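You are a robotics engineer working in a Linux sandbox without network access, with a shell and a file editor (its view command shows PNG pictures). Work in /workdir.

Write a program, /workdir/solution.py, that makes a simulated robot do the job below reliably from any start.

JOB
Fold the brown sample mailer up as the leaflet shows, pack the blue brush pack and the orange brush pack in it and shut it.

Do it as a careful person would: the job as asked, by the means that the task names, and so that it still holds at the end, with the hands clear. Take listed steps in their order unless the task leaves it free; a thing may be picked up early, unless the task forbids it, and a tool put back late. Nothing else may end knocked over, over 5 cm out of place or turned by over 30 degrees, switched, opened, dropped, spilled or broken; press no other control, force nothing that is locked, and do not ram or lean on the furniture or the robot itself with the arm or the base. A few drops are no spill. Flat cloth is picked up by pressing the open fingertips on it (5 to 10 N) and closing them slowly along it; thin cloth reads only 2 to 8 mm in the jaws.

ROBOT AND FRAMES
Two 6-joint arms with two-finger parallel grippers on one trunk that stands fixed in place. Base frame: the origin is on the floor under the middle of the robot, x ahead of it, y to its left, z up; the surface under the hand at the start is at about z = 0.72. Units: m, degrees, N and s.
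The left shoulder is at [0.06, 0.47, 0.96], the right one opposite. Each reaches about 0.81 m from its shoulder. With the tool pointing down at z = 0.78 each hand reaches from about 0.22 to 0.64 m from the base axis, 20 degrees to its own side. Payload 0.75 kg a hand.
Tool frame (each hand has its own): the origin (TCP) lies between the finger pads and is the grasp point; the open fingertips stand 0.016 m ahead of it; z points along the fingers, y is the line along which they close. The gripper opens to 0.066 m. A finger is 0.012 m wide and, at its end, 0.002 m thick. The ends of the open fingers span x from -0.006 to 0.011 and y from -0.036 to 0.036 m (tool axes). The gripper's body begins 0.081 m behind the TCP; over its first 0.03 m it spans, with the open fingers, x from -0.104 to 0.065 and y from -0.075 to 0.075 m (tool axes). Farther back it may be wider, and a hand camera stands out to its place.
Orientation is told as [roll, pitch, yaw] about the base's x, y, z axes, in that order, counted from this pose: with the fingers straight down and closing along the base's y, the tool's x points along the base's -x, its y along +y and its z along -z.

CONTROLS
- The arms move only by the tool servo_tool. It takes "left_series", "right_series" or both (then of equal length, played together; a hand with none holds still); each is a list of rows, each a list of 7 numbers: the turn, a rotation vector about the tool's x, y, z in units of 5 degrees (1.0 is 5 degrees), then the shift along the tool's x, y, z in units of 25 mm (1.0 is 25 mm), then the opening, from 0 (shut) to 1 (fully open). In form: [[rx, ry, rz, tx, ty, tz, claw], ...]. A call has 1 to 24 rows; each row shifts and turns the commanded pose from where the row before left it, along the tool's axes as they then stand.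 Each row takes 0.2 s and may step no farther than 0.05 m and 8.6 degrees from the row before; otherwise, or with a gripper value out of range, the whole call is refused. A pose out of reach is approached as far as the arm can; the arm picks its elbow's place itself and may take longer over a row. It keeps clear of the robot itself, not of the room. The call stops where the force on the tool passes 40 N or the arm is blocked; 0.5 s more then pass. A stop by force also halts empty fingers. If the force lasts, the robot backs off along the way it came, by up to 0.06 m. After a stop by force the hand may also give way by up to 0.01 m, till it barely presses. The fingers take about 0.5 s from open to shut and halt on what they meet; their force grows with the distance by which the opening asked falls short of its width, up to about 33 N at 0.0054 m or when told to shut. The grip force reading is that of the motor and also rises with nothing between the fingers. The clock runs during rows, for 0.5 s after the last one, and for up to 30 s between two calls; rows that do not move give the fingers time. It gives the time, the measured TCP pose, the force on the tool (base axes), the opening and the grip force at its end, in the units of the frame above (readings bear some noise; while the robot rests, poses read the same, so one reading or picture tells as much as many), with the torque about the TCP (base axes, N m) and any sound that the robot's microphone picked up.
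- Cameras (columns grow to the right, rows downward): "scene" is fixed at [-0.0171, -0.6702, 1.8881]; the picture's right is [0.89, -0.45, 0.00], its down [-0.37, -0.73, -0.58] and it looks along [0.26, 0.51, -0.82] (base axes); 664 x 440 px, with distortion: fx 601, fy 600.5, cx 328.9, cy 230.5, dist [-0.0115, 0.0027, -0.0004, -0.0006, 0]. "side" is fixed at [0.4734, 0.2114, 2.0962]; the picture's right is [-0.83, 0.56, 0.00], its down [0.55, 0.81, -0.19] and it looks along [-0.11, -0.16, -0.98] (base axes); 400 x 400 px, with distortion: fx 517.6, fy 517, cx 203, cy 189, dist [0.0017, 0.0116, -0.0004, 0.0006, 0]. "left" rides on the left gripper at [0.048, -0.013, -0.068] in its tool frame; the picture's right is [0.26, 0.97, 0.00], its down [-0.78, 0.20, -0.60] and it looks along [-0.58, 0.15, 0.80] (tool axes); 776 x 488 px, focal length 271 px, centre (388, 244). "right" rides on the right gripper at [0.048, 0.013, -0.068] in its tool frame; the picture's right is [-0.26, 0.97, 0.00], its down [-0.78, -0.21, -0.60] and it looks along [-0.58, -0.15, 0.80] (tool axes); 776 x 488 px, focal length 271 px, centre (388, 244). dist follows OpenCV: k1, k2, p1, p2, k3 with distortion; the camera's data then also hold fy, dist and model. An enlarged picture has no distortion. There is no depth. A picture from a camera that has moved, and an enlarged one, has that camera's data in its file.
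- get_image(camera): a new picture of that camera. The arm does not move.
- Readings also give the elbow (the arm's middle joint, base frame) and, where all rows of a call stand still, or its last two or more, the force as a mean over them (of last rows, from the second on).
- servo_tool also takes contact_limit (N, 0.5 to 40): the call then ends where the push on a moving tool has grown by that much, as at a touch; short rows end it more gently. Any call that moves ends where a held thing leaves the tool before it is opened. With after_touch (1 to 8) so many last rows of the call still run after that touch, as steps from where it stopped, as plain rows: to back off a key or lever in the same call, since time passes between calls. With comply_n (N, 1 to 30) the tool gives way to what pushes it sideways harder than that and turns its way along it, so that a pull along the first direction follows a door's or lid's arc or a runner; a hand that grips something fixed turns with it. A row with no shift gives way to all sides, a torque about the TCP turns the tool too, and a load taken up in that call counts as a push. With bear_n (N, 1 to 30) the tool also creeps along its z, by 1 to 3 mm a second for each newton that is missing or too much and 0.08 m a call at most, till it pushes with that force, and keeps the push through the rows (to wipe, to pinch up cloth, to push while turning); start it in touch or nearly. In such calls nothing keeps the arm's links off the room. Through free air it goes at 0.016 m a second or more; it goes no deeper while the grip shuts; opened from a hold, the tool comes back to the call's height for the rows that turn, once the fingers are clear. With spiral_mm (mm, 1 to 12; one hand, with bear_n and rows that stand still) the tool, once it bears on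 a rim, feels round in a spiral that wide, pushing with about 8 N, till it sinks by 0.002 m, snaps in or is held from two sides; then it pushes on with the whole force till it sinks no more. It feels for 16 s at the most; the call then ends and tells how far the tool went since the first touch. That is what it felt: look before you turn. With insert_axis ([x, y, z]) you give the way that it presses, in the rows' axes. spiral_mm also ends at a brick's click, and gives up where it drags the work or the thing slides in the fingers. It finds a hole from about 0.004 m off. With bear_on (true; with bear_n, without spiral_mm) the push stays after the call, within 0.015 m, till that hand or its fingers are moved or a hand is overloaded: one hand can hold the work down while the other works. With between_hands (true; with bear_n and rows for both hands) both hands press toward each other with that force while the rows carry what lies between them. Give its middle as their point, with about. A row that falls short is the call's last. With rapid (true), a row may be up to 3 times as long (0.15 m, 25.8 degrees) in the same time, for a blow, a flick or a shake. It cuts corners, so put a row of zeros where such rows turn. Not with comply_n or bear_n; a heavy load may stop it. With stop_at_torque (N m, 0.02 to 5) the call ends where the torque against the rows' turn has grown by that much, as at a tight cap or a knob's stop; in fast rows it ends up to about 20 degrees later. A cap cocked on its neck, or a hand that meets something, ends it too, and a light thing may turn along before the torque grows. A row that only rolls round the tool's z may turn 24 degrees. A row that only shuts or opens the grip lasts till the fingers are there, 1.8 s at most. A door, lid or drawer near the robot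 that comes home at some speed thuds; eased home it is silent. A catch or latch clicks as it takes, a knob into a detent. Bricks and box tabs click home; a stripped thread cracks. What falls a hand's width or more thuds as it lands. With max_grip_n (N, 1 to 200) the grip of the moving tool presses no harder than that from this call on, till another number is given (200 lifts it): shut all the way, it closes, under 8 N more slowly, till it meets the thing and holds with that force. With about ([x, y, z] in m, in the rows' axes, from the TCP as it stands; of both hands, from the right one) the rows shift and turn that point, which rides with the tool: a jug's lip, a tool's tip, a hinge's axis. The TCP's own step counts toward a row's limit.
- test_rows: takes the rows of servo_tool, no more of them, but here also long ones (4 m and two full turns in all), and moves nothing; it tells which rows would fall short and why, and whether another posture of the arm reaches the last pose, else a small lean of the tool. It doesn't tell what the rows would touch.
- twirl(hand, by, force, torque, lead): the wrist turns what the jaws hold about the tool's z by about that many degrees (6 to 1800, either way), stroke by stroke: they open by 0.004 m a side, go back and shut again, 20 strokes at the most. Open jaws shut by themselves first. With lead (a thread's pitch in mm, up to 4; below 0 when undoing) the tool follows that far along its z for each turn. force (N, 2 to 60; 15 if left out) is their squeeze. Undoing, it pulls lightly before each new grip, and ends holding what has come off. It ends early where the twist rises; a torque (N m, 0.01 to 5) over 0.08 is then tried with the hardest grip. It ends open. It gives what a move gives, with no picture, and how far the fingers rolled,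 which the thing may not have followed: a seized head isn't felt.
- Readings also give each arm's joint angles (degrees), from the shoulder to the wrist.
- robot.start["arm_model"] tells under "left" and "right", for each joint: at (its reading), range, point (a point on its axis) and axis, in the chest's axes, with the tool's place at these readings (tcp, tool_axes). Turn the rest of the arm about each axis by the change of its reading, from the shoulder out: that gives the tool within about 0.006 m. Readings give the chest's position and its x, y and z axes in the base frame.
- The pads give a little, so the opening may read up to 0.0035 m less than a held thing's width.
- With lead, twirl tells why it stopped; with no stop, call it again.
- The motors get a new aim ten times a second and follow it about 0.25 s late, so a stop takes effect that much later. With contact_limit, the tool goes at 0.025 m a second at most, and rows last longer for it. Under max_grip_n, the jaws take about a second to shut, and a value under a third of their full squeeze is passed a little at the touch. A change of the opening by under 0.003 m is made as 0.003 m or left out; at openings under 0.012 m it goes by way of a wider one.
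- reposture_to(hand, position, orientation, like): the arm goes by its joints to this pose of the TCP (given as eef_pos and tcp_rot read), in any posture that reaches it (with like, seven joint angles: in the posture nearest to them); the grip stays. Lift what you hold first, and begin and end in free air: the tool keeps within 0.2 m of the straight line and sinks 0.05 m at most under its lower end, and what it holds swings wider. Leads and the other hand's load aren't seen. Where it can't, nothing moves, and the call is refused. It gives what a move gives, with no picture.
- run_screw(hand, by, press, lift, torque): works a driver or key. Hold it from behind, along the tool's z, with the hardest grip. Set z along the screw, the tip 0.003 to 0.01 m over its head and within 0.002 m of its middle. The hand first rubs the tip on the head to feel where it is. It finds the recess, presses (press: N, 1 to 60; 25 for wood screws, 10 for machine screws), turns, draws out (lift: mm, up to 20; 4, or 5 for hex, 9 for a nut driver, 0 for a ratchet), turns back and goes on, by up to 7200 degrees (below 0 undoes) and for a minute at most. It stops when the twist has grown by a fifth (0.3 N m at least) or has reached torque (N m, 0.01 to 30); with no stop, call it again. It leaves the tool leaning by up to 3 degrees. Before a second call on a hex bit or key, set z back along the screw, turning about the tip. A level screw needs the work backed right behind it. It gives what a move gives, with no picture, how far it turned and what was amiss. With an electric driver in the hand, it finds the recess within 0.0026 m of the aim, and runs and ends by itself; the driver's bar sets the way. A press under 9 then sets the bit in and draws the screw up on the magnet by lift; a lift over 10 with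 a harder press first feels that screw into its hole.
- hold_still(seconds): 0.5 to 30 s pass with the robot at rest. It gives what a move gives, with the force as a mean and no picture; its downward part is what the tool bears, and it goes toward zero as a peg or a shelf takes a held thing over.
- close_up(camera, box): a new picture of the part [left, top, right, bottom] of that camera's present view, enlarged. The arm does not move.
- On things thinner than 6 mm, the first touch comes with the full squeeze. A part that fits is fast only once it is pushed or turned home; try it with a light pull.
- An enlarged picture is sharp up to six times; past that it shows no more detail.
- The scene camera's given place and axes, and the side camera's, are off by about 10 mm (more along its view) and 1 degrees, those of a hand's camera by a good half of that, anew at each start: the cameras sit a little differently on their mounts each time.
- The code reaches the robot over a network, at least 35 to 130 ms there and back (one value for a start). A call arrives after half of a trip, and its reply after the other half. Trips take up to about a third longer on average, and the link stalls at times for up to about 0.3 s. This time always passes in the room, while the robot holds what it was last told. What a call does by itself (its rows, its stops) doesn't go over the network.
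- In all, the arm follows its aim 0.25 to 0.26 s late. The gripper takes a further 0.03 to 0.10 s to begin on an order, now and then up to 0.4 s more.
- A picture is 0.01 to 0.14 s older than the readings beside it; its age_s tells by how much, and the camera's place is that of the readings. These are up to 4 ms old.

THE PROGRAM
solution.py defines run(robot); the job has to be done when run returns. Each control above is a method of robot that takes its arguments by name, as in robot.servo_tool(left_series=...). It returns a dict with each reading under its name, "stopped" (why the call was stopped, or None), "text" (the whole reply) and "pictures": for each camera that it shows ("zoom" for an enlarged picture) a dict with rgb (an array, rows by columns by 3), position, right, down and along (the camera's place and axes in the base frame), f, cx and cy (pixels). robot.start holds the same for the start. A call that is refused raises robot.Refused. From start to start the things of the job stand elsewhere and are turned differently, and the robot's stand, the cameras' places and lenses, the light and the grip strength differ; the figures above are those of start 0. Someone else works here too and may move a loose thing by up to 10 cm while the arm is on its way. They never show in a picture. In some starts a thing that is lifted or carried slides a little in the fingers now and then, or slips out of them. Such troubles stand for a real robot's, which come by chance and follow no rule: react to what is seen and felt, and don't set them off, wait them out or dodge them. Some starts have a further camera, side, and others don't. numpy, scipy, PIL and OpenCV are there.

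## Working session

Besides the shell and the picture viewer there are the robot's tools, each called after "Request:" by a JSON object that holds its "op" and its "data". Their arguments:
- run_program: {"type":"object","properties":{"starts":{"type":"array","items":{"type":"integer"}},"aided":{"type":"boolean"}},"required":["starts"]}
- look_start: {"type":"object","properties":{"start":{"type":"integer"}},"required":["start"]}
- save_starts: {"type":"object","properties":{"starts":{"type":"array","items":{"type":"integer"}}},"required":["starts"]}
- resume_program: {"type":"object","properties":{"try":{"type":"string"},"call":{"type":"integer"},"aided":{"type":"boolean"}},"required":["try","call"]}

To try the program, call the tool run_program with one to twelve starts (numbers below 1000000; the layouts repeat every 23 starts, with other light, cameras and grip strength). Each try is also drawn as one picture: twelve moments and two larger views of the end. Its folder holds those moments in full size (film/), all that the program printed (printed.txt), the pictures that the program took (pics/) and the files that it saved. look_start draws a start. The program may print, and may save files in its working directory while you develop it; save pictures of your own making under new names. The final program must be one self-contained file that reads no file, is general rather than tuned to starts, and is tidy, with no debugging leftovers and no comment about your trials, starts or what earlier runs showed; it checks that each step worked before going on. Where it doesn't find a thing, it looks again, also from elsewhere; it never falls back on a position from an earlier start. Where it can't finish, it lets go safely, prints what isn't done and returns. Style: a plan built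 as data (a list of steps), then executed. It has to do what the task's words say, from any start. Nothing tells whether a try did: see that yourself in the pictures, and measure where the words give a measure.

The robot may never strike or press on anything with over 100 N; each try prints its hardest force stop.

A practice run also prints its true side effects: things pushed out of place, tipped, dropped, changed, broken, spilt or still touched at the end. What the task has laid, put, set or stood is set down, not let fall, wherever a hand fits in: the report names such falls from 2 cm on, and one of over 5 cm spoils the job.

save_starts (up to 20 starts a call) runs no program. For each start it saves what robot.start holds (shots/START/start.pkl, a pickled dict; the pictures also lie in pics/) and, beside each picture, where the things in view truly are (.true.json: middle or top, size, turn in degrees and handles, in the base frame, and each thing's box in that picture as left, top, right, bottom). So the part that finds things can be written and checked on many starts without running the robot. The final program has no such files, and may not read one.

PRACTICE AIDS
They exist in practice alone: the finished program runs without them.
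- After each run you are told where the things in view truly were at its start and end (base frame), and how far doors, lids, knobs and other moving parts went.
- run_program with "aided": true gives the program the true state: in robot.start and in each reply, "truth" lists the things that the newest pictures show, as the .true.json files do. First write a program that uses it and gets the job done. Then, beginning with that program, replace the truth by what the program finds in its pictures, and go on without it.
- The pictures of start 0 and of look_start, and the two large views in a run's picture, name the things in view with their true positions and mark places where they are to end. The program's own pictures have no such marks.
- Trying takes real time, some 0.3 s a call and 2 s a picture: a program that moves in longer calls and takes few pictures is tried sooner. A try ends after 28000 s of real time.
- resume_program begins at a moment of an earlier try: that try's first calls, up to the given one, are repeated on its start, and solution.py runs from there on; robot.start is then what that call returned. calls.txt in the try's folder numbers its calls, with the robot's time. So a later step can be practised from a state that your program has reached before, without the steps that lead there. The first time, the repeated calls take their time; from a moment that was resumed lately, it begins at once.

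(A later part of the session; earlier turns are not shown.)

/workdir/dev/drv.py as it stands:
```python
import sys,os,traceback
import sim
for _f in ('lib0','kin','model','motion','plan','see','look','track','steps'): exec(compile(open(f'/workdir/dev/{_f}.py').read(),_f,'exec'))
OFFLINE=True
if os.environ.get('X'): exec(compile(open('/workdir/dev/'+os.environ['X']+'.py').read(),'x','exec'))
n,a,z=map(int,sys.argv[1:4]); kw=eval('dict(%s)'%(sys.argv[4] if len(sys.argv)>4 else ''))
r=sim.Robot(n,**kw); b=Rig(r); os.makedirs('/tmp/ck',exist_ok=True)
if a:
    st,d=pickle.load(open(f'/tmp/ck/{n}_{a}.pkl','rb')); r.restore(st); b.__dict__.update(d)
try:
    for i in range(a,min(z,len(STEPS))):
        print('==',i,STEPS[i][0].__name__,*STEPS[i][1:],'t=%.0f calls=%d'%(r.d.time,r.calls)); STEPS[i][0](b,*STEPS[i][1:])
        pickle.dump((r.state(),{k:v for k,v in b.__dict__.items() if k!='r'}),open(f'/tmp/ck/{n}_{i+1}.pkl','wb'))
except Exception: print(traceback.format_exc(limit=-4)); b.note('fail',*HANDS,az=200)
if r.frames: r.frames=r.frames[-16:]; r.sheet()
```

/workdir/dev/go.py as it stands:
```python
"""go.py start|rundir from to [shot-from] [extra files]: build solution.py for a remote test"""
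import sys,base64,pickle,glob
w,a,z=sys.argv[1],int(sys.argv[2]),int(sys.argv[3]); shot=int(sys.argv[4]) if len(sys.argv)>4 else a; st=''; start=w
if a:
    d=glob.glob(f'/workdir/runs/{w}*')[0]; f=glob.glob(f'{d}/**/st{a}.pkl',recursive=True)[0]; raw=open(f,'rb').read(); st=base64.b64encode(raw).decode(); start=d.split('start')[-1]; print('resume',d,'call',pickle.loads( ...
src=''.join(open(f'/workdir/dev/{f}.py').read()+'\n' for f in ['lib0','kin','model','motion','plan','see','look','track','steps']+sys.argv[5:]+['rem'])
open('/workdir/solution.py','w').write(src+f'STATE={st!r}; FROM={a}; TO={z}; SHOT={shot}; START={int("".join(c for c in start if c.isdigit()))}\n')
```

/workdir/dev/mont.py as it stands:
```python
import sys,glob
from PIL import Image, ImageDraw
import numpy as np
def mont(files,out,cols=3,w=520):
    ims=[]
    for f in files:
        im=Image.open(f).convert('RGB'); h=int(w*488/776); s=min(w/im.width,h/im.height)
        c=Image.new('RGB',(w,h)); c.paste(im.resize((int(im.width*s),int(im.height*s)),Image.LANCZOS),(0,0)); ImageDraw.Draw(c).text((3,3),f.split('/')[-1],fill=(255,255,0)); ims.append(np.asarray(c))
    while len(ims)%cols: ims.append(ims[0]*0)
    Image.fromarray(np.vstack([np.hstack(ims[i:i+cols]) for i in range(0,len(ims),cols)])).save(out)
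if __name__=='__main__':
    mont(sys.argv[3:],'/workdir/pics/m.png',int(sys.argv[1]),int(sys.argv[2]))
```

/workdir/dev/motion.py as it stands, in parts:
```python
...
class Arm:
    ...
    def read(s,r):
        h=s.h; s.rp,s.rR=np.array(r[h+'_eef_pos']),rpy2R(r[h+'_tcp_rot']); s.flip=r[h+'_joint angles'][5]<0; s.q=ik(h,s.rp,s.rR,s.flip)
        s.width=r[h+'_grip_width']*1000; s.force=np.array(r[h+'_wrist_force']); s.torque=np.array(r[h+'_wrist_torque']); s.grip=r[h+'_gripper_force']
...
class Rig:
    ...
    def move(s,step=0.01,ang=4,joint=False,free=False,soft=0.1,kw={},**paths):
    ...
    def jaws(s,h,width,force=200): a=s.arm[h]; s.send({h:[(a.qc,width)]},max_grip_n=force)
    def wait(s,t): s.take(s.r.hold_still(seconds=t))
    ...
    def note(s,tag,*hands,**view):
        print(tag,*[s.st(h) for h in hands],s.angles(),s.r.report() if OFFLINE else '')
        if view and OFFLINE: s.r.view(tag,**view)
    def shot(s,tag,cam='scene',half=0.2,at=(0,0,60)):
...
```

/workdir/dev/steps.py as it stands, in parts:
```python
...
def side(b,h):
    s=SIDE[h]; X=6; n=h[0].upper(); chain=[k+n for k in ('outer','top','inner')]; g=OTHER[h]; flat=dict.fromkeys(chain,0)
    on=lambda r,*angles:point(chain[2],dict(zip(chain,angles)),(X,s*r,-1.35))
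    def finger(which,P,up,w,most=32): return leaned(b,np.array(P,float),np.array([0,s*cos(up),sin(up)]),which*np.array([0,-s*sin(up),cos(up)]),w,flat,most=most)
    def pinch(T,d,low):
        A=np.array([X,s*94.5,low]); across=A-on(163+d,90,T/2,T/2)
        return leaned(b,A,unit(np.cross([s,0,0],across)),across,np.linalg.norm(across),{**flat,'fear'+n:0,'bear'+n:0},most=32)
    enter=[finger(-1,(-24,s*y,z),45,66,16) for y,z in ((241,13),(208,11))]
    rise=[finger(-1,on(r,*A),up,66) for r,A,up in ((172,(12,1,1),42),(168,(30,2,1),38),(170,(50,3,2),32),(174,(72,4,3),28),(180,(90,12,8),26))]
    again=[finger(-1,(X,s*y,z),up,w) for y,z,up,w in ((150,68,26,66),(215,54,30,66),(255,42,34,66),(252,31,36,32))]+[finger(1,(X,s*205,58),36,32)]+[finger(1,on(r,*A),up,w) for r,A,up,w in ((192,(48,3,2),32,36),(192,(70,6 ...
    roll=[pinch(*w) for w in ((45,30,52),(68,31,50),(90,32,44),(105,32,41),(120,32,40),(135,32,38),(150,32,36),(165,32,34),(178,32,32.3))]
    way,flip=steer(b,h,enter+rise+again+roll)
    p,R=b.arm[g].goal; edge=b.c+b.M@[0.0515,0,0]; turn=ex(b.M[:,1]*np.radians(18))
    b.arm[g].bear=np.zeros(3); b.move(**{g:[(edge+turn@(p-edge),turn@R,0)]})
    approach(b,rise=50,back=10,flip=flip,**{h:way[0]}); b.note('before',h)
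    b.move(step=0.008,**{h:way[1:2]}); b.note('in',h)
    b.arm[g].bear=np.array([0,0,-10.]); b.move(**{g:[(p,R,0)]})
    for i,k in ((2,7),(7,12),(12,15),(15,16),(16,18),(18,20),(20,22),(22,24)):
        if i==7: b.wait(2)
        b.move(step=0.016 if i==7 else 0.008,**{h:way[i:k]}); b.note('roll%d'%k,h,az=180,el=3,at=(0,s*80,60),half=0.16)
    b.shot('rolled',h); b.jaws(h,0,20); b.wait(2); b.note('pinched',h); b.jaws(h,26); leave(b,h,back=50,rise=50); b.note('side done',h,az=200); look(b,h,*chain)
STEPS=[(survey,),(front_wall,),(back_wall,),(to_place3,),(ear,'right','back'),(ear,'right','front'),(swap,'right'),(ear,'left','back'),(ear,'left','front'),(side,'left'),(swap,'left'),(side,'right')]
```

Request:
{"op": "run_program", "data": {"starts": [12,21,2], "aided": true}}

```text
start 12: the program ran to its end; ended at 553 s after 258 calls; force stops 0; side effects: mailer front is still touched; picture: runs/046_start12/film.png
truly, at the start (base frame, m): brown sample mailer middle [0.359, 0.101, 0.721], turned -59.0 degrees; blue brush pack middle [0.473, -0.228, 0.733], turned -70.0 degrees; brown sample mailer inside top [0.362, 0.103, 0.723], turned -59.0 degrees; orange brush pack middle [0.398, -0.256, 0.733], turned -70.0 degrees; black sample tray middle [0.435, -0.242, 0.724], turned -160.0 degrees; brown sample mailer front wall middle [0.288, 0.058, 0.721], turned to 0.0 degrees (shut 90.0, open 0.0); brown sample mailer left outer wall middle [0.295, 0.208, 0.721], turned to -0.0 degrees (shut 90.0, open 0.0); brown sample mailer back wall middle [0.43, 0.143, 0.721], turned to -0.0 degrees (shut 90.0, open 0.0); brown sample mailer left front ear middle [0.231, 0.155, 0.721], turned to -0.0 degrees (shut 90.0, open 0.0); brown sample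 mailer left back ear middle [0.371, 0.239, 0.721], turned to 0.0 degrees (shut 90.0, open 0.0); brown sample mailer left wall top middle [0.277, 0.238, 0.721], turned to -0.0 degrees (shut 90.0, open 0.0); brown sample mailer right outer wall middle [0.423, -0.007, 0.721], turned to -0.0 degrees (shut 90.0, open 0.0); brown sample mailer right front ear middle [0.347, -0.038, 0.721], turned to -0.0 degrees (shut 90.0, open 0.0); brown sample mailer left inner wall middle [0.259, 0.267, 0.721], turned to -0.0 degrees (shut 90.0, open 0.0); brown sample mailer right back ear middle [0.487, 0.046, 0.721], turned to 0.0 degrees (shut 90.0, open 0.0); brown sample mailer right inner wall middle [0.459, -0.066, 0.721], turned to -0.0 degrees (shut 90.0, open 0.0)
truly, at the end (base frame, m): brown sample mailer middle [0.341, 0.118, 0.725], turned -90.0 degrees; blue brush pack middle [0.473, -0.228, 0.733], turned -70.0 degrees; brown sample mailer inside top [0.345, 0.118, 0.726], turned -90.0 degrees; orange brush pack middle [0.398, -0.256, 0.733], turned -70.0 degrees; brown sample mailer right front ear middle [0.311, 0.025, 0.757], turned to 82.6 degrees (shut 90.0, open 0.0); brown sample mailer left inner wall middle [0.344, 0.221, 0.794], turned to 69.4 degrees (shut 90.0, open 0.0); brown sample mailer left wall top middle [0.344, 0.25, 0.779], turned to 37.1 degrees (shut 90.0, open 0.0); brown sample mailer front wall middle [0.288, 0.117, 0.758], turned to 85.1 degrees (shut 90.0, open 0.0); brown sample mailer left outer wall middle [0.343, 0.23, 0.751], turned to 51.6 degrees (shut 90.0, open 0.0); brown sample mailer left lid wing middle [0.423, 0.221, 0.833], turned to 0.2 degrees (shut 90.0, open 0.0); brown sample mailer left front ear middle [0.311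, 0.21, 0.759], turned to 83.1 degrees (shut 90.0, open 0.0); brown sample mailer left back ear middle [0.38, 0.211, 0.759], turned to 79.8 degrees (shut 90.0, open 0.0); brown sample mailer right back ear middle [0.379, 0.023, 0.756], turned to 80.1 degrees (shut 90.0, open 0.0); brown sample mailer right outer wall middle [0.341, -0.007, 0.724], turned to 0.7 degrees (shut 90.0, open 0.0); brown sample mailer right wall top middle [0.341, -0.042, 0.724], turned to -0.2 degrees (shut 90.0, open 0.0); brown sample mailer back wall middle [0.401, 0.117, 0.753], turned to 76.8 degrees (shut 90.0, open 0.0)
truly, parts that move: brown sample mailer front wall turns from 90 (shut) to 0 (open) degrees: 0 at the start, 0 to 127.2 on the way, 85.1 at the end; brown sample mailer left outer wall turns from 90 (shut) to 0 (open) degrees: -0 at the start, -0.7 to 90.4 on the way, 51.6 at the end; brown sample mailer back wall turns from 90 (shut) to 0 (open) degrees: -0 at the start, -0 to 142.6 on the way, 76.8 at the end; brown sample mailer left front ear turns from 90 (shut) to 0 (open) degrees: -0 at the start, -0.2 to 144.7 on the way, 83.1 at the end; brown sample mailer left back ear turns from 90 (shut) to 0 (open) degrees: 0 at the start, -15.3 to 140 on the way, 79.8 at the end; brown sample mailer left wall top turns from 90 (shut) to 0 (open) degrees: -0 at the start, -0 to 72.1 on the way, 37.1 at the end; brown sample mailer right outer wall turns from 90 (shut) to 0 (open) degrees: -0 at the start, -2.1 to 1.1 on the way, 0.7 at the end; brown sample mailer right front ear turns from 90 (shut) to 0 (open) degrees: -0 at the start, -0.3 to 143.6 on the way, 82.6 at the end

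start 21: the program ran to its end; ended at 13 s after 14 calls; force stops 0; side effects: none; picture: runs/046_start21/film.png
truly, at the start (base frame, m): brown sample mailer middle [0.308, 0.159, 0.721], turned -76.0 degrees; blue brush pack middle [0.461, -0.159, 0.733], turned -50.0 degrees; brown sample mailer inside top [0.312, 0.16, 0.723], turned -76.0 degrees; orange brush pack middle [0.4, -0.21, 0.733], turned -50.0 degrees; brown sample mailer back wall middle [0.389, 0.179, 0.721], turned to -0.0 degrees (shut 90.0, open 0.0); brown sample mailer front wall middle [0.228, 0.14, 0.721], turned to 0.0 degrees (shut 90.0, open 0.0); brown sample mailer right outer wall middle [0.338, 0.038, 0.721], turned to -0.0 degrees (shut 90.0, open 0.0); brown sample mailer right inner wall middle [0.354, -0.029, 0.721], turned to -0.0 degrees (shut 90.0, open 0.0); brown sample mailer right back ear middle [0.414, 0.069, 0.721], turned to 0.0 degrees (shut 90.0, open 0.0); brown sample mailer right front ear middle [0.256, 0.031, 0.721], turned to -0.0 degrees (shut 90.0, open 0.0); brown sample mailer right wall top middle [0.346, 0.004, 0.721], turned to -0.0 degrees (shut 90.0, open 0.0); brown sample mailer left outer wall middle [0.279, 0.281, 0.721], turned to -0.0 degrees (shut 90.0, open 0.0); brown sample mailer left back ear middle [0.361, 0.288, 0.721], turned to 0.0 degrees (shut 90.0, open 0.0); brown sample mailer lid middle [0.468, 0.198, 0.721], turned to -0.0 degrees (shut 90.0, open 0.0); black sample tray middle [0.43, -0.184, 0.724], turned -140.0 degrees; brown sample mailer left front ear middle [0.203, 0.249, 0.721], turned to -0.0 degrees (shut 90.0, open 0.0)
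truly, at the end (base frame, m): brown sample mailer middle [0.308, 0.159, 0.721], turned -76.0 degrees; blue brush pack middle [0.461, -0.159, 0.733], turned -50.0 degrees; brown sample mailer inside top [0.312, 0.16, 0.723], turned -76.0 degrees; orange brush pack middle [0.4, -0.21, 0.733], turned -50.0 degrees; brown sample mailer front wall middle [0.228, 0.14, 0.721], turned to 0.0 degrees (shut 90.0, open 0.0); brown sample mailer left front ear middle [0.203, 0.249, 0.721], turned to -0.0 degrees (shut 90.0, open 0.0); brown sample mailer right front ear middle [0.256, 0.031, 0.721], turned to -0.0 degrees (shut 90.0, open 0.0); brown sample mailer left outer wall middle [0.279, 0.281, 0.721], turned to -0.0 degrees (shut 90.0, open 0.0); brown sample mailer left wall top middle [0.271, 0.314, 0.721], turned to -0.0 degrees (shut 90.0, open 0.0); brown sample mailer left inner wall middle [0.263, 0.347, 0.721], turned to -0.0 degrees (shut 90.0, open 0.0); brown sample mailer right outer wall middle [0.338, 0.038, 0.721], turned to -0.0 degrees (shut 90.0, open 0.0); brown sample mailer back wall middle [0.389, 0.179, 0.721], turned to -0.0 degrees (shut 90.0, open 0.0); brown sample mailer left back ear middle [0.361, 0.288, 0.721], turned to 0.0 degrees (shut 90.0, open 0.0); brown sample mailer right wall top middle [0.346, 0.004, 0.721], turned to -0.0 degrees (shut 90.0, open 0.0); brown sample mailer right inner wall middle [0.354, -0.029, 0.721], turned to -0.0 degrees (shut 90.0, open 0.0); brown sample mailer right back ear middle [0.414, 0.069, 0.721], turned to 0.0 degrees (shut 90.0, open 0.0)
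truly, parts that move: brown sample mailer back wall turns from 90 (shut) to 0 (open) degrees: -0 at the start, -0 to -0 on the way, -0 at the end; brown sample mailer front wall turns from 90 (shut) to 0 (open) degrees: 0 at the start, 0 to 0 on the way, 0 at the end; brown sample mailer right outer wall turns from 90 (shut) to 0 (open) degrees: -0 at the start, -0 to -0 on the way, -0 at the end; brown sample mailer right inner wall turns from 90 (shut) to 0 (open) degrees: -0 at the start, -0 to -0 on the way, -0 at the end; brown sample mailer right back ear turns from 90 (shut) to 0 (open) degrees: 0 at the start, 0 to 0 on the way, 0 at the end; brown sample mailer right front ear turns from 90 (shut) to 0 (open) degrees: -0 at the start, -0 to -0 on the way, -0 at the end; brown sample mailer right wall top turns from 90 (shut) to 0 (open) degrees: -0 at the start, -0 to -0 on the way, -0 at the end; brown sample mailer left outer wall turns from 90 (shut) to 0 (open) degrees: -0 at the start, -0 to -0 on the way, -0 at the end

start 2: the program ran to its end; ended at 21 s after 18 calls; force stops 0; side effects: none; picture: runs/046_start2/film.png
truly, at the start (base frame, m): brown sample mailer middle [0.348, 0.292, 0.721], turned -112.0 degrees; blue brush pack middle [0.432, -0.065, 0.733], turned -10.0 degrees; brown sample mailer inside top [0.352, 0.291, 0.723], turned -112.0 degrees; orange brush pack middle [0.418, -0.144, 0.733], turned -10.0 degrees; brown sample mailer back wall middle [0.425, 0.261, 0.721], turned to -0.0 degrees (shut 90.0, open 0.0); brown sample mailer front wall middle [0.272, 0.323, 0.721], turned to 0.0 degrees (shut 90.0, open 0.0); brown sample mailer right outer wall middle [0.302, 0.176, 0.721], turned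 to -0.0 degrees (shut 90.0, open 0.0); brown sample mailer right back ear middle [0.382, 0.157, 0.721], turned to 0.0 degrees (shut 90.0, open 0.0); brown sample mailer right front ear middle [0.231, 0.218, 0.721], turned to -0.0 degrees (shut 90.0, open 0.0); brown sample mailer right wall top middle [0.288, 0.144, 0.721], turned to -0.0 degrees (shut 90.0, open 0.0); brown sample mailer left outer wall middle [0.395, 0.408, 0.721], turned to -0.0 degrees (shut 90.0, open 0.0); brown sample mailer left back ear middle [0.466, 0.366, 0.721], turned to 0.0 degrees (shut 90.0, open 0.0); brown sample mailer lid middle [0.501, 0.231, 0.721], turned to -0.0 degrees (shut 90.0, open 0.0); brown sample mailer left front ear middle [0.315, 0.427, 0.721], turned to -0.0 degrees (shut 90.0, open 0.0); brown sample mailer right lid wing middle [0.461, 0.133, 0.721], turned to 0.0 degrees (shut 90.0, open 0.0); brown sample mailer right inner wall middle [0.276, 0.112, 0.721], turned to -0.0 degrees (shut 90.0, open 0.0)
truly, at the end (base frame, m): brown sample mailer middle [0.348, 0.292, 0.721], turned -112.0 degrees; blue brush pack middle [0.432, -0.065, 0.733], turned -10.0 degrees; brown sample mailer inside top [0.352, 0.291, 0.723], turned -112.0 degrees; orange brush pack middle [0.418, -0.144, 0.733], turned -10.0 degrees; brown sample mailer front wall middle [0.272, 0.323, 0.721], turned to 0.0 degrees (shut 90.0, open 0.0); brown sample mailer left front ear middle [0.315, 0.427, 0.721], turned to -0.0 degrees (shut 90.0, open 0.0); brown sample mailer right front ear middle [0.231, 0.218, 0.721], turned to -0.0 degrees (shut 90.0, open 0.0); brown sample mailer left outer wall middle [0.395, 0.408, 0.721], turned to -0.0 degrees (shut 90.0, open 0.0); brown sample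 mailer right outer wall middle [0.302, 0.176, 0.721], turned to -0.0 degrees (shut 90.0, open 0.0); brown sample mailer back wall middle [0.425, 0.261, 0.721], turned to -0.0 degrees (shut 90.0, open 0.0); brown sample mailer left wall top middle [0.408, 0.441, 0.721], turned to -0.0 degrees (shut 90.0, open 0.0); brown sample mailer right wall top middle [0.288, 0.144, 0.721], turned to -0.0 degrees (shut 90.0, open 0.0); brown sample mailer left back ear middle [0.466, 0.366, 0.721], turned to 0.0 degrees (shut 90.0, open 0.0); brown sample mailer left inner wall middle [0.421, 0.472, 0.721], turned to -0.0 degrees (shut 90.0, open 0.0); brown sample mailer right back ear middle [0.382, 0.157, 0.721], turned to 0.0 degrees (shut 90.0, open 0.0); brown sample mailer right inner wall middle [0.276, 0.112, 0.721], turned to -0.0 degrees (shut 90.0, open 0.0)
truly, parts that move: brown sample mailer back wall turns from 90 (shut) to 0 (open) degrees: -0 at the start, -0 to -0 on the way, -0 at the end; brown sample mailer front wall turns from 90 (shut) to 0 (open) degrees: 0 at the start, 0 to 0 on the way, 0 at the end; brown sample mailer right outer wall turns from 90 (shut) to 0 (open) degrees: -0 at the start, -0 to -0 on the way, -0 at the end; brown sample mailer right back ear turns from 90 (shut) to 0 (open) degrees: 0 at the start, 0 to 0 on the way, 0 at the end; brown sample mailer right front ear turns from 90 (shut) to 0 (open) degrees: -0 at the start, -0 to -0 on the way, -0 at the end; brown sample mailer right wall top turns from 90 (shut) to 0 (open) degrees: -0 at the start, -0 to -0 on the way, -0 at the end; brown sample mailer left outer wall turns from 90 (shut) to 0 (open) degrees: -0 at the start, -0 to -0 on the way, -0 at the end; brown sample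 mailer left back ear turns from 90 (shut) to 0 (open) degrees: 0 at the start, 0 to 0 on the way, 0 at the end
```

```bash
cd /workdir/runs; cat /tmp/all1.txt; cat 046_start21/log.txt 046_start2/log.txt | cut -c1-250; grep -v "shot\|steer" 046_start12/log.txt | cut -c1-170
```

```text
2: 9 side left t=270 Short: left joint limit [ 26.  23. 123.  21.  18. 174.] 184
22: 11 side right t=328 Short: no way for the right hand 176
11: 11 side right t=341 Short: no way for the right hand 176
3: 9 side left t=279 Short: left joint limit [ 32.  24. 123.  -1.  17. 174.] 184
finished
== 0 survey 0.0 0 real 0
scene [ 0.306   0.172  12.0009] 0.94164723 0.619735
   shot left 174/177 0.19 True
   shot left 137/140 0.22 True
   refused it found no way there; nothing moved
   refused it found no way there; nothing moved
   refused it found no way there; nothing moved
Short it found no way there; nothing moved [('survey', 651), ('gather', 557), ('travel', 544), ('swing', 193), ('swing', 193), ('swing', 192)]
fail l[-171   35  198] F[-1 -3  0] w66 r[ -78 -457  329] F[2 1 0] w66  |m [-11   2] 1 t0 
end 12.6 14 real 20
== 0 survey 0.0 0 real 0
scene [  0.372    0.274  -21.0015] 0.94099814 0.40623546
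   shot left 155/156 0.25 True
   shot left 154/159 0.17 True
   shot left 183/183 0.17 True
   shot left 105/105 0.10 True
   refused it found no way there; nothing moved
   refused it found no way there; nothing moved
   refused it found no way there; nothing moved
Short it found no way there; nothing moved [('survey', 651), ('gather', 557), ('travel', 544), ('swing', 193), ('swing', 193), ('swing', 192)]
fail l[-93  11 184] F[ 1 -2  0] w66 r[ 222 -549  329] F[2 2 1] w66  |m [-1  4] 0 t0 
end 20.9 18 real 33
== 0 survey 0.0 0 real 0
scene [ 0.372   0.088  30.0022] 0.8941392 0.7136842
   vs truth [ 7.3 -0.4] -0.0 [-0.   0.2 -0.3 -0.2 -1.5  3.5  0.2 -0.3 -0.1  1.4  0.   7. ] [ 0.  0.  0.  0.  0.  0.  0.  0.  0. -0. -0.  0.]
   vs truth [ 5.  -1.6] -0.5 [ 0.3  0.3 -0.3 -0.2 -1.5  3.4  0.2 -0.3 -0.1  1.   0.2  6.3] [-0.9  0.2 -0.2  1.1  0.2 -4.7  0.5 -0.4 -0.1 -7.6  1.5 -0.7]
== 1 front_wall 57.5 35 real 90
pressed l[-79   0   0] F[-1 -6 19] w60  |m [0 0] 1 t0 
bite l[-77   1   0] F[-1 -7 20] w55  |m [-1  1] 1 t0 
rolled l[-69   2  23] F[-2  4 20] w46 front=50 |m [1 2] 1 t0 
let go l[-51   3  58] F[-1  1 -1] w66 front=24 |m [2 1] 1 t0 
pressed l[-81 -43   1] F[ 0 -1 10] w66  |m [0 0] 1 t0 
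crimp l[-79 -39   1] F[ 0 -4  1] w56  |m [-1  3] -0 t0 
crimp l[-79 -39   4] F[-3 -1  2] w48 front=29 |m [2 3] -0 t0 
crimp l[-77 -40   7] F[-4  0  5] w42 front=34 |m [4 3] 1 t0 
crimp l[-72 -41  11] F[-3  3  6] w34 front=43 |m [5 3] 1 t0 
  ! stopped in row 4 (left hand): the held thing left the tool; the commanded pose is now the measured one
  ! stopped in row 1 (left hand): the held thing left the tool; the commanded pose is now the measured one
crimp l[-63 -44  13] F[-1 -1  3] w24 front=59 |m [6 0] 1 t0 
  ! stopped in row 4 (left hand): the held thing left the tool; the commanded pose is now the measured one
crimp l[-55 -43  11] F[0 0 3] w14 front=72 |m [5 1] -0 t0 
  ! stopped in row 4 (left hand): the held thing left the tool; the commanded pose is now the measured one
crimp l[-52 -44  10] F[-1  3  6] w5 front=83 |m [1 0] -0 t0 
pinched l[-51 -44   9] F[-2  5  7] w2 front=89 |m [1 1] -0 t0 
carried to [ 0.335  0.18  -2.   ] l[-47 -47  10] F[ 2 -4  3] w2  |m [ 5 -3] 0 t0 
over l[-41 -41   7] F[-8  5 11] w10 front=127 |m [4 0] -1 t0 
off l[-51 -40   2] F[ 3 -2  2] w40 front=71 |m [11  0] 0 t0 
== 2 back_wall 163.0 92 real 258
pressed l[ 82 115   1] F[ 5  0 20] w55  |m [ 0 -1] 1 t0 
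bite l[ 81 114   1] F[ 2 -2 19] w46  |m [ 0 -1] 1 t0 
rolled l[ 81 108  19] F[ 1  1 17] w43 bearL=47 |m [ 0 -1] 1 t0 
let go l[80 91 56] F[-1  1 -1] w66 bearL=23 |m [ 0 -1] 1 t0 
before l[ 97 136  34] F[0 0 1] w66  |m [0 0] 1 t0 
ear gripped l[98 98 15] F[-3 -2  2] w2 bearL=44 outerR=1 |m [0 0] 1 t2 
roll l[ 37 101  48] F[-1 -7  0] w2 back=102 bearL=-2 outerR=-2 innerR=1 |m [-3  0] 2 t1 
rest l[ 70 104  44] F[ 1  1 -2] w40 back=51 bearL=12 outerR=-0 |m [-3  1] 1 t0 
wall gripped l[85 81 43] F[-2  2  2] w2 bearL=3 |m [0 0] 1 t0 
roll l[25 80 49] F[-1 -1  6] w2 back=120 bearL=2 |m [ 2 -1] 1 t0 
open l[ 4 85 38] F[1 0 0] w51 back=117 bearL=4 |m [-1 -1] 2 t0 
push l[-2 86 23] F[ 3 -1  4] w51 back=134 lid=1 bearL=0 |m [-1 -1] 2 t0 
pressed l[-5 86 18] F[ 6  0 14] w52 back=142 bearL=-14 bearR=-12 |m [-1 -1] 2 t0 
off l[40 85 51] F[-3  0  1] w55 back=83 bearL=-2 bearR=-1 |m [-5 -1] 3 t0 
done l[ 58 158 175] F[ 2  1 -2] w55 innerR=0 |m [-5 -3] 3 t0 
   travel left 4 15 [44. 37.]
== 3 to_place3 286.9 148 real 495
   travel left 4 14 [53. 54.]
front gripped l[-64  55  44] F[2 3 9] w3 front=76 back=82 |m [-1 -1] 1 t0 
carried to [0.345 0.12  0.   ] l[-53  57  45] F[-2  5  6] w2 front=88 back=79 |m [0 0] 0 t0 
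== 4 ear right back 307.1 160 real 532
   travel right 3 2 [44. 16.]
start r[  80 -158   49] F[-2 -2  2] w0  |m [ 0 -1] 1 t0 
ear in r[ 25 -60  25] F[-2 -3  2] w0 back=74 bearR=140 |m [ 0 -1] 1 t0 
ear done r[  16 -140  110] F[ 3  1 -2] w0 bearR=80 |m [ 0 -1] 1 t0 
   travel right 3 12 [61. 36.]
== 5 ear right front 345.4 175 real 625
start r[ -81 -159   49] F[-2 -2  2] w0  |m [0 0] 1 t0 
ear in r[-25 -61  25] F[-2 -3  1] w0 fearR=143 |m [0 0] 1 t0 
ear done r[ -15 -140  111] F[ 2  2 -3] w0 fearR=83 |m [0 0] 1 t0 
== 6 swap right 380.9 188 real 710
front gripped r[-63 -52  46] F[2 0 3] w2 front=81 |m [-4  1] 1 t0 
== 7 ear left back 405.7 202 real 755
   travel left 3 4 [30. 30.]
start l[ 79 157  47] F[-3  0  2] w0 front=88 |m [0 1] 1 t0 
ear in l[24 62 23] F[-3  3  2] w0 bearL=139 |m [0 1] 1 t0 
ear done l[ 15 140 110] F[ 0  0 -2] w0 bearL=80 |m [0 1] 1 t0 
== 8 ear left front 448.0 216 real 858
   travel left 3 7 [31. 51.]
start l[-81 159  47] F[-1 -1  2] w0  |m [0 0] 1 t0 
ear in l[-25  62  25] F[-2  0  2] w0 fearL=145 |m [ 2 -2] -0 t0 
ear done l[-14 140 112] F[ 1  0 -3] w0 fearL=83 |m [ 2 -2] -0 t0 
== 9 side left 491.3 230 real 957
before l[-24 218  35] F[-1  0  1] w66 front=87 |m [4 0] 1 t18 
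in l[-23 186  34] F[-1  3  1] w66  |m [ 5 -1] 1 t18 
roll7 l[  8  72 119] F[ 0  1 -2] w66 fearL=90 bearL=90 outerL=90 topL=5 innerL=3 |m [ 2 -6] -0 t0 
roll12 l[ 11 214  47] F[ 2  0 -2] w32 fearL=83 bearL=80 outerL=47 topL=1 innerL=1 |m [ 1 -5] -0 t0 
roll15 l[ 5 95 77] F[-3  2  1] w45 fearL=90 bearL=90 outerL=90 topL=4 innerL=3 |m [ 1 -5] 1 t0 
roll16 l[ 7 83 74] F[-1  3 -2] w48 topL=21 innerL=12 |m [ 1 -5] 1 t0 
roll18 l[ 9 74 63] F[0 2 1] w48 bearL=94 topL=56 innerL=18 |m [ 1 -5] -0 t0 
roll20 l[ 8 75 50] F[-1  2  4] w36 bearL=92 outerL=88 topL=72 innerL=42 |m [ 1 -5] -0 t0 
  ! stopped in row 8 (left hand): the held thing left the tool; the commanded pose is now the measured one
roll22 l[ 8 80 40] F[-2  2  4] w24 back=75 bearL=89 topL=64 innerL=87 |m [ 0 -5] -0 t0 
roll24 l[ 8 84 39] F[-2 -3 10] w13 outerL=90 topL=59 innerL=111 |m [ 1 -5] -0 t0 
pinched l[ 8 85 38] F[-2  0 12] w8 back=77 bearL=90 topL=56 innerL=122 |m [ 1 -5] -0 t0 
side done l[-15  89 130] F[ 0  1 -3] w26 fearL=83 bearL=80 outerL=52 topL=37 innerL=69 |m [-4 -1] 2 t1 
   travel left 3 15 [42. 37.]
end 553.1 258 real 1117
```

```bash
cd /workdir/runs/046_start12; ls v*png; ls pics | tail -30 | tr '\n' ' '; sed -n '230,258p' calls.txt | cut -c1-100; cd /workdir/dev; python3 mont.py 2 776 $(ls ../runs/046_start12/pics/*.png | tail -5 | head -4)
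```

```text
v33_rolled_left.png
182_left.json 182_left.png 195_right.json 195_right.png 210_right.json 210_right.png 212_right.json 212_right.png 224_right.json 224_right.png 226_right.json 226_right.png 232_right.json 232_right.png 242_left.json 242_left.png 255_left.json 255_left.png 257_left.json 257_left.png 271_left.json 271_left.png 273_left.json 273_left.png 292_left.json 292_left.png 301_left.json 301_left.png 303_left.json 303_left.png 230 491.4 s get_image
231 493.8 s servo_tool
232 496.7 s reposture_to
233 498.5 s servo_tool
234 500.6 s servo_tool
235 502.6 s servo_tool
236 507.9 s servo_tool
237 510.5 s hold_still
238 515.0 s servo_tool
239 519.4 s servo_tool
240 521.0 s servo_tool
241 523.7 s servo_tool
242 526.0 s servo_tool
243 528.6 s servo_tool
244 529.4 s servo_tool
245 530.3 s reposture_to
246 531.3 s servo_tool
247 534.0 s servo_tool
248 534.2 s get_image
249 536.2 s servo_tool
250 538.8 s hold_still
251 540.3 s servo_tool
252 542.5 s servo_tool
253 545.1 s reposture_to
254 547.9 s reposture_to
255 549.3 s servo_tool
256 549.4 s get_image
257 553.1 s reposture_to
258 553.2 s get_image
```

View /workdir/pics/m.png

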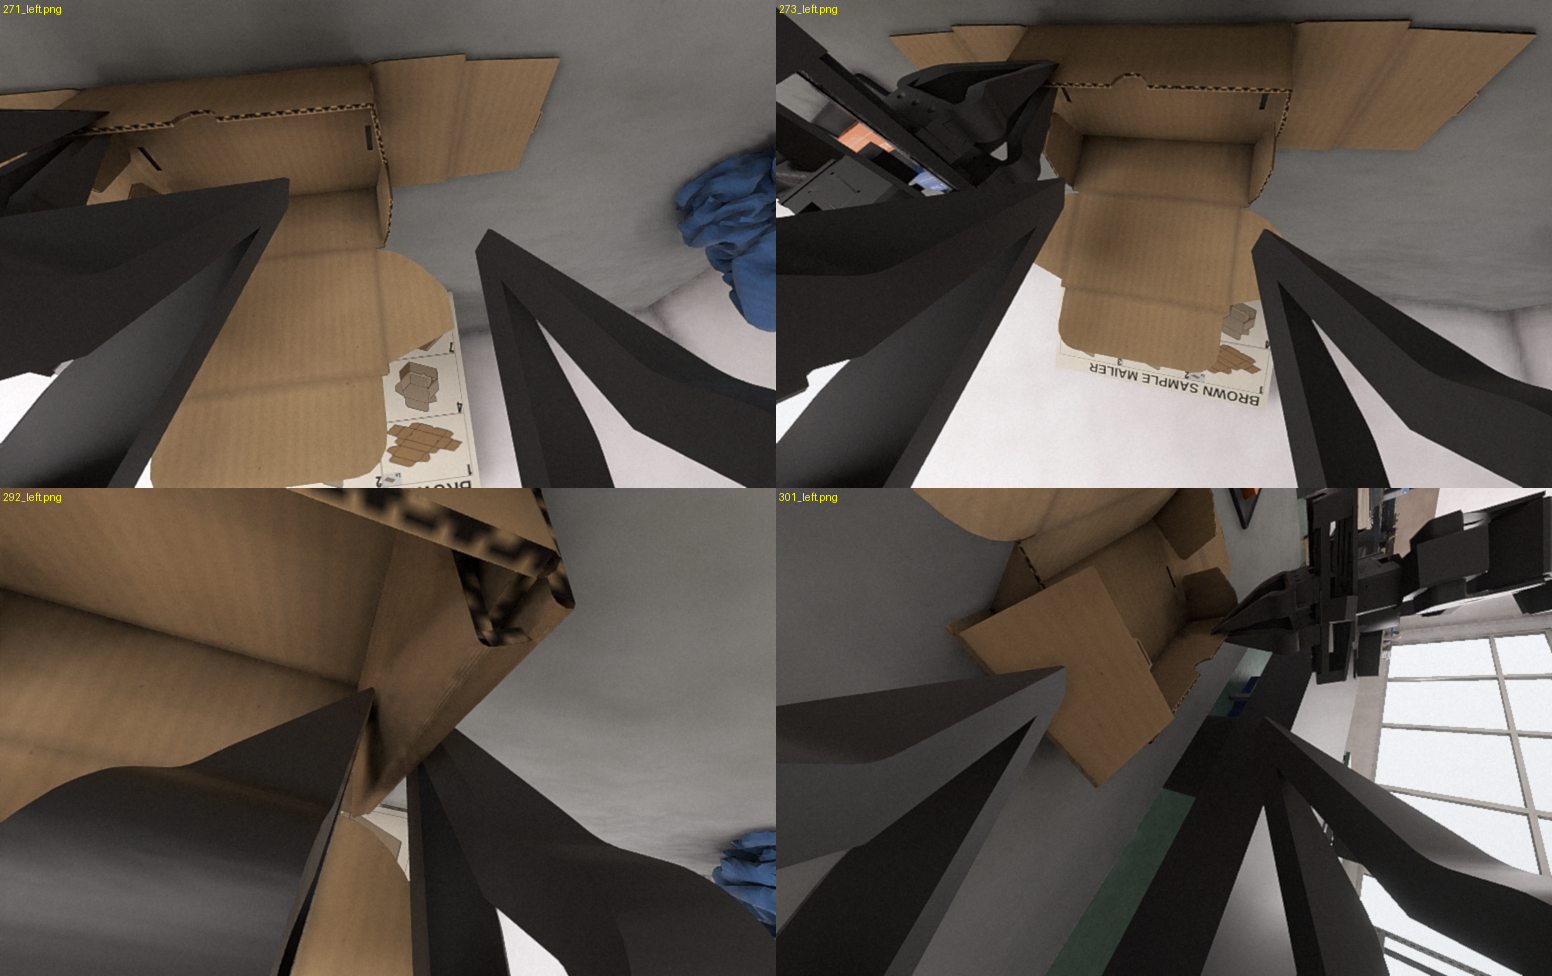

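```bash
cd /workdir/dev && python3 - <<'E'
s=open('steps.py').read()
s=s.replace("(120,32,40),(135,32,38),(150,32,36),(165,32,34),(178,32,32.3))","(120,33,38),(135,37,32),(150,44,24),(165,51,16),(176,53,13))").replace("s=SIDE[h]; X=6; n=","s=SIDE[h]; X=10; n=")
s=s.replace("b.shot('rolled',h); b.jaws(h,0,20); b.wait(2); b.note('pinched',h); b.jaws(h,26)","b.shot('rolled',h); b.jaws(h,0,15); b.wait(1); b.note('pinched',h); b.jaws(h,0); b.wait(1); b.note('pinched hard',h); b.shot('hard',h); b.jaws(h,16); b.note('eased',h); b.jaws(h,26)")
open('steps.py','w').write(s)
E
python3 drv.py 12 9 10 "err=1,mu_f=0.45" | cut -c1-200; python3 go.py 046_start12 9 10
```

```text
== 9 side left t=265 calls=128
   steer 86 True [20, 18, 23, 28, 37, 45, 27, 45, 54, 43, 30, 31, 39, 43, 33, 25, 22, 13, 13, 13, 11, 17, 17, 14] (45,90,0) (52,90,0) (64,90,0) (56,100,7) (58,99,7) (61,108,14) (42,143,17) (18,153,-17
   travel left 3 19 [61. 49.]
before l[-24 218  36] F[0 0 0] w66 back=75 lid=2 |m [3 0] 0 t17 R.tipp>front:23 R.tipm>front:23
in l[-24 185  34] F[0 0 0] w66 outerL=1 topL=1 innerL=1 |m [3 0] 0 t17 R.tipp>front:22 R.tipm>front:23 L.tipp>innerL:1 L.finp>innerL:0
roll7 l[ 10  73 117] F[0 1 0] w66 back=81 lid=3 fearL=89 bearL=89 outerL=89 topL=10 innerL=7 |m [ 0 -2] 0 t0 R.tipp>front:24 R.tipm>front:24 L.finp>innerL:1 L.tipp>innerL:1
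roll12 l[ 12 215  47] F[0 0 0] w32 back=83 fearL=84 bearL=80 outerL=49 topL=5 innerL=4 |m [-1 -2] 0 t0 R.tipp>front:24 R.tipm>front:24 L.tipp>innerL:1
roll15 l[10 96 77] F[0 1 0] w46 back=81 fearL=89 bearL=88 outerL=87 topL=13 innerL=9 |m [-1 -1] 0 t0 R.tipp>front:23 R.tipm>front:24 L.tipm>innerL:1
roll16 l[11 83 73] F[0 1 0] w47 fearL=90 bearL=90 outerL=91 topL=25 innerL=17 |m [-1 -1] 0 t0 R.tipp>front:24 R.tipm>front:24 L.tipm>innerL:2
roll18 l[11 76 58] F[0 1 2] w46 topL=57 innerL=32 |m [-1 -1] 0 t0 R.tipp>front:22 R.tipm>front:23 L.tipm>innerL:2 L.tipp>outerL:2
roll20 l[11 76 47] F[0 1 2] w39 back=82 topL=74 innerL=46 |m [-1 -1] 0 t0 R.tipp>front:23 R.tipm>front:24 L.tipm>innerL:3 L.tipp>outerL:2
  ! stopped: force
Traceback (most recent call last):
  File "/workdir/dev/drv.py", line 12, in <module>
    print('==',i,STEPS[i][0].__name__,*STEPS[i][1:],'t=%.0f calls=%d'%(r.d.time,r.calls)); STEPS[i][0](b,*STEPS[i][1:])
                                                                                           ~~~~~~~~~~~^^^^^^^^^^^^^^^^^
  File "steps", line 184, in side
  File "motion", line 90, in move
  File "motion", line 73, in send
Short: force

fail l[-15  50  35] F[-16  15  33] w68 r[ -9 -72  59] F[21 -4  2] w23 front=83 back=83 lid=-0 wingL=-1 topL=112 innerL=49 |m [ 20 -29] 37 t4 R.tipp>front:37 R.tipm>front:24 L.tipp>outerL:104 L.tipm>in
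resume /workdir/runs/046_start12 call 230
```

```bash
cd /workdir/dev && python3 - <<'E'
s=open('steps.py').read()
s=s.replace("(120,33,38),(135,37,32),(150,44,24),(165,51,16),(176,53,13))","(120,32,40),(135,32,38),(150,32,36),(165,32,34),(178,32,32.3))").replace("s=SIDE[h]; X=10; n=","s=SIDE[h]; X=6; n=")
s=s.replace("(20,22),(22,24)):","(20,22)):")
s=s.replace("    b.shot('rolled',h); b.jaws(h,0,15)","    p,R,w=way[-1]; deeper=lambda x,z,w:(p+b.M@[x,-s*(w-8)/2,z]/1000,R,w)\n    b.move(step=0.005,**{h:[deeper(3,-6,22),deeper(7,-14,22)]}); b.note('deeper',h); b.move(step=0.005,**{h:[deeper(10,-20,17)]}); b.note('deep',h)\n    b.shot('rolled',h); b.jaws(h,0,15)")
open('steps.py','w').write(s)
E
python3 drv.py 12 9 10 "err=1,mu_f=0.45" | cut -c1-200 | tail -8; python3 go.py 046_start12 9 10
```

```text
roll22 l[ 7 82 39] F[1 0 2] w25 back=83 bearL=89 outerL=88 topL=88 innerL=63 |m [-1 -1] 0 t0 R.tipp>front:22 R.tipm>front:23 L.tipp>outerL:2 L.tipm>innerL:2
deeper l[13 82 19] F[-1  0  1] w22 topL=92 innerL=73 |m [-1 -1] 0 t0 R.tipp>front:24 R.tipm>front:24 L.tipp>outerL:3 L.tipm>innerL:3
deep l[16 84 13] F[0 0 1] w17 back=85 topL=94 innerL=78 |m [-1 -2] 0 t0 R.tipp>front:23 R.tipm>front:23 L.tipp>outerL:3 L.tipm>innerL:1
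  ! click
pinched l[18 88 12] F[0 3 3] w9 outerL=90 topL=92 innerL=89 |m [ 0 -2] -0 t0 R.tipp>front:23 R.tipm>front:24 L.tipp>outerL:10 L.tipm>innerL:6
pinched hard l[18 88 12] F[-1  4  8] w9  |m [ 0 -2] -0 t0 R.tipp>front:23 R.tipm>front:24 L.tipp>outerL:25 L.tipm>innerL:20
eased l[18 87 12] F[0 0 0] w16 topL=90 innerL=90 |m [ 0 -2] -0 t0 R.tipp>front:24 R.tipm>front:24 L.tipp>outerL:12 L.tipm>innerL:9
side done l[-11  86 105] F[0 0 0] w26  |m [-1 -2] 0 t0 R.tipp>front:23 R.tipm>front:25
resume /workdir/runs/046_start12 call 230
```

Request:
{"op": "resume_program", "data": {"try": "046_start12", "call": 230, "aided": true}}

```text
start 12: the program ran to its end; ended at 559 s after 33 calls; force stops 0; side effects: mailer front is still touched; picture: runs/047_start12/film.png
truly, at the start (base frame, m): brown sample mailer middle [0.359, 0.101, 0.721], turned -59.0 degrees; blue brush pack middle [0.473, -0.228, 0.733], turned -70.0 degrees; brown sample mailer inside top [0.362, 0.103, 0.723], turned -59.0 degrees; orange brush pack middle [0.398, -0.256, 0.733], turned -70.0 degrees; black sample tray middle [0.435, -0.242, 0.724], turned -160.0 degrees; brown sample mailer front wall middle [0.288, 0.058, 0.721], turned to 0.0 degrees (shut 90.0, open 0.0); brown sample mailer left outer wall middle [0.295, 0.208, 0.721], turned to -0.0 degrees (shut 90.0, open 0.0); brown sample mailer back wall middle [0.43, 0.143, 0.721], turned to -0.0 degrees (shut 90.0, open 0.0); brown sample mailer left front ear middle [0.231, 0.155, 0.721], turned to -0.0 degrees (shut 90.0, open 0.0); brown sample mailer left back ear middle [0.371, 0.239, 0.721], turned to 0.0 degrees (shut 90.0, open 0.0); brown sample mailer left wall top middle [0.277, 0.238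, 0.721], turned to -0.0 degrees (shut 90.0, open 0.0); brown sample mailer right outer wall middle [0.423, -0.007, 0.721], turned to -0.0 degrees (shut 90.0, open 0.0); brown sample mailer right front ear middle [0.347, -0.038, 0.721], turned to -0.0 degrees (shut 90.0, open 0.0); brown sample mailer left inner wall middle [0.259, 0.267, 0.721], turned to -0.0 degrees (shut 90.0, open 0.0); brown sample mailer right back ear middle [0.487, 0.046, 0.721], turned to 0.0 degrees (shut 90.0, open 0.0); brown sample mailer right inner wall middle [0.459, -0.066, 0.721], turned to -0.0 degrees (shut 90.0, open 0.0)
truly, at the end (base frame, m): brown sample mailer middle [0.341, 0.118, 0.727], turned -90.0 degrees; blue brush pack middle [0.473, -0.228, 0.733], turned -70.0 degrees; brown sample mailer inside top [0.345, 0.118, 0.728], turned -90.0 degrees; orange brush pack middle [0.398, -0.256, 0.733], turned -70.0 degrees; brown sample mailer right front ear middle [0.31, 0.025, 0.757], turned to 82.6 degrees (shut 90.0, open 0.0); brown sample mailer left wall top middle [0.344, 0.249, 0.785], turned to 36.9 degrees (shut 90.0, open 0.0); brown sample mailer left inner wall middle [0.344, 0.219, 0.797], turned to 72.2 degrees (shut 90.0, open 0.0); brown sample mailer front wall middle [0.288, 0.118, 0.76], turned to 85.1 degrees (shut 90.0, open 0.0); brown sample mailer left outer wall middle [0.343, 0.23, 0.756], turned to 51.9 degrees (shut 90.0, open 0.0); brown sample mailer left front ear middle [0.311, 0.21, 0.763], turned to 83.1 degrees (shut 90.0, open 0.0); brown sample mailer left lid wing middle [0.424, 0.219, 0.837], turned to 0.2 degrees (shut 90.0, open 0.0); brown sample mailer left back ear middle [0.38, 0.211, 0.763], turned to 79.8 degrees (shut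 90.0, open 0.0); brown sample mailer right back ear middle [0.379, 0.023, 0.756], turned to 80.1 degrees (shut 90.0, open 0.0); brown sample mailer right outer wall middle [0.341, -0.006, 0.724], turned to 2.1 degrees (shut 90.0, open 0.0); brown sample mailer right wall top middle [0.341, -0.041, 0.724], turned to 0.3 degrees (shut 90.0, open 0.0); brown sample mailer back wall middle [0.401, 0.117, 0.755], turned to 76.4 degrees (shut 90.0, open 0.0)
truly, parts that move: brown sample mailer front wall turns from 90 (shut) to 0 (open) degrees: 0 at the start, 0 to 127.2 on the way, 85.1 at the end; brown sample mailer left outer wall turns from 90 (shut) to 0 (open) degrees: -0 at the start, -0.7 to 90.4 on the way, 51.9 at the end; brown sample mailer back wall turns from 90 (shut) to 0 (open) degrees: -0 at the start, -0 to 142.6 on the way, 76.4 at the end; brown sample mailer left front ear turns from 90 (shut) to 0 (open) degrees: -0 at the start, -0.2 to 144.7 on the way, 83.1 at the end; brown sample mailer left back ear turns from 90 (shut) to 0 (open) degrees: 0 at the start, -15.3 to 140 on the way, 79.8 at the end; brown sample mailer left wall top turns from 90 (shut) to 0 (open) degrees: -0 at the start, -0 to 71.5 on the way, 36.9 at the end; brown sample mailer right outer wall turns from 90 (shut) to 0 (open) degrees: -0 at the start, -2.1 to 2.1 on the way, 2.1 at the end; brown sample mailer right front ear turns from 90 (shut) to 0 (open) degrees: -0 at the start, -0.3 to 143.6 on the way, 82.6 at the end
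```

```bash
cd /workdir/runs/047*; cut -c1-170 log.txt | tail -18
```

```text
before l[-23 218  36] F[-2  0  1] w66 front=86 |m [4 0] 1 t18 
in l[-23 186  34] F[0 3 2] w66  |m [5 0] 1 t18 
roll7 l[  7  72 118] F[-1  1 -1] w66 fearL=90 bearL=90 outerL=90 topL=4 innerL=3 |m [ 3 -6] -0 t0 
roll12 l[ 11 215  47] F[ 3  1 -1] w32 fearL=83 bearL=80 outerL=47 topL=1 innerL=1 |m [ 2 -5] -0 t0 
roll15 l[ 5 96 77] F[-2  1  2] w45 fearL=90 bearL=90 outerL=90 topL=4 innerL=3 |m [ 1 -5] -0 t0 
roll16 l[ 7 83 73] F[-1  3 -2] w48 topL=21 innerL=12 |m [ 2 -5] -0 t0 
roll18 l[ 9 74 63] F[0 2 1] w48 bearL=94 topL=58 innerL=16 |m [ 2 -6] -0 t0 
roll20 l[ 8 76 49] F[-2  1  4] w38 bearL=92 outerL=88 topL=72 innerL=44 |m [ 2 -5] -0 t0 
  ! stopped in row 9 (left hand): the held thing left the tool; the commanded pose is now the measured one
roll22 l[ 7 79 40] F[-1  2  4] w24 bearL=89 topL=64 innerL=87 |m [ 1 -5] -0 t0 
deeper l[13 79 21] F[-2  1  6] w22 back=76 outerL=89 topL=56 innerL=108 |m [ 1 -6] -0 t0 
deep l[17 79 19] F[-5  1 10] w18 innerL=112 |m [ 4 -7] -1 t0 
pinched l[18 82 17] F[-5  4 12] w9 back=76 bearL=90 outerL=90 topL=57 innerL=122 |m [ 5 -8] -1 t1 
pinched hard l[19 83 17] F[-5  4 10] w8  |m [ 5 -8] -1 t1 
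eased l[18 81 17] F[-1  0  0] w16 back=78 topL=52 innerL=119 |m [ 3 -6] -0 t1 
side done l[ -5  84 109] F[ 0  1 -3] w27 fearL=83 bearL=80 outerL=52 topL=37 innerL=72 outerR=2 |m [-3  0] 2 t2 
   travel left 3 4 [26. 36.]
end 558.9 263 real 175
```

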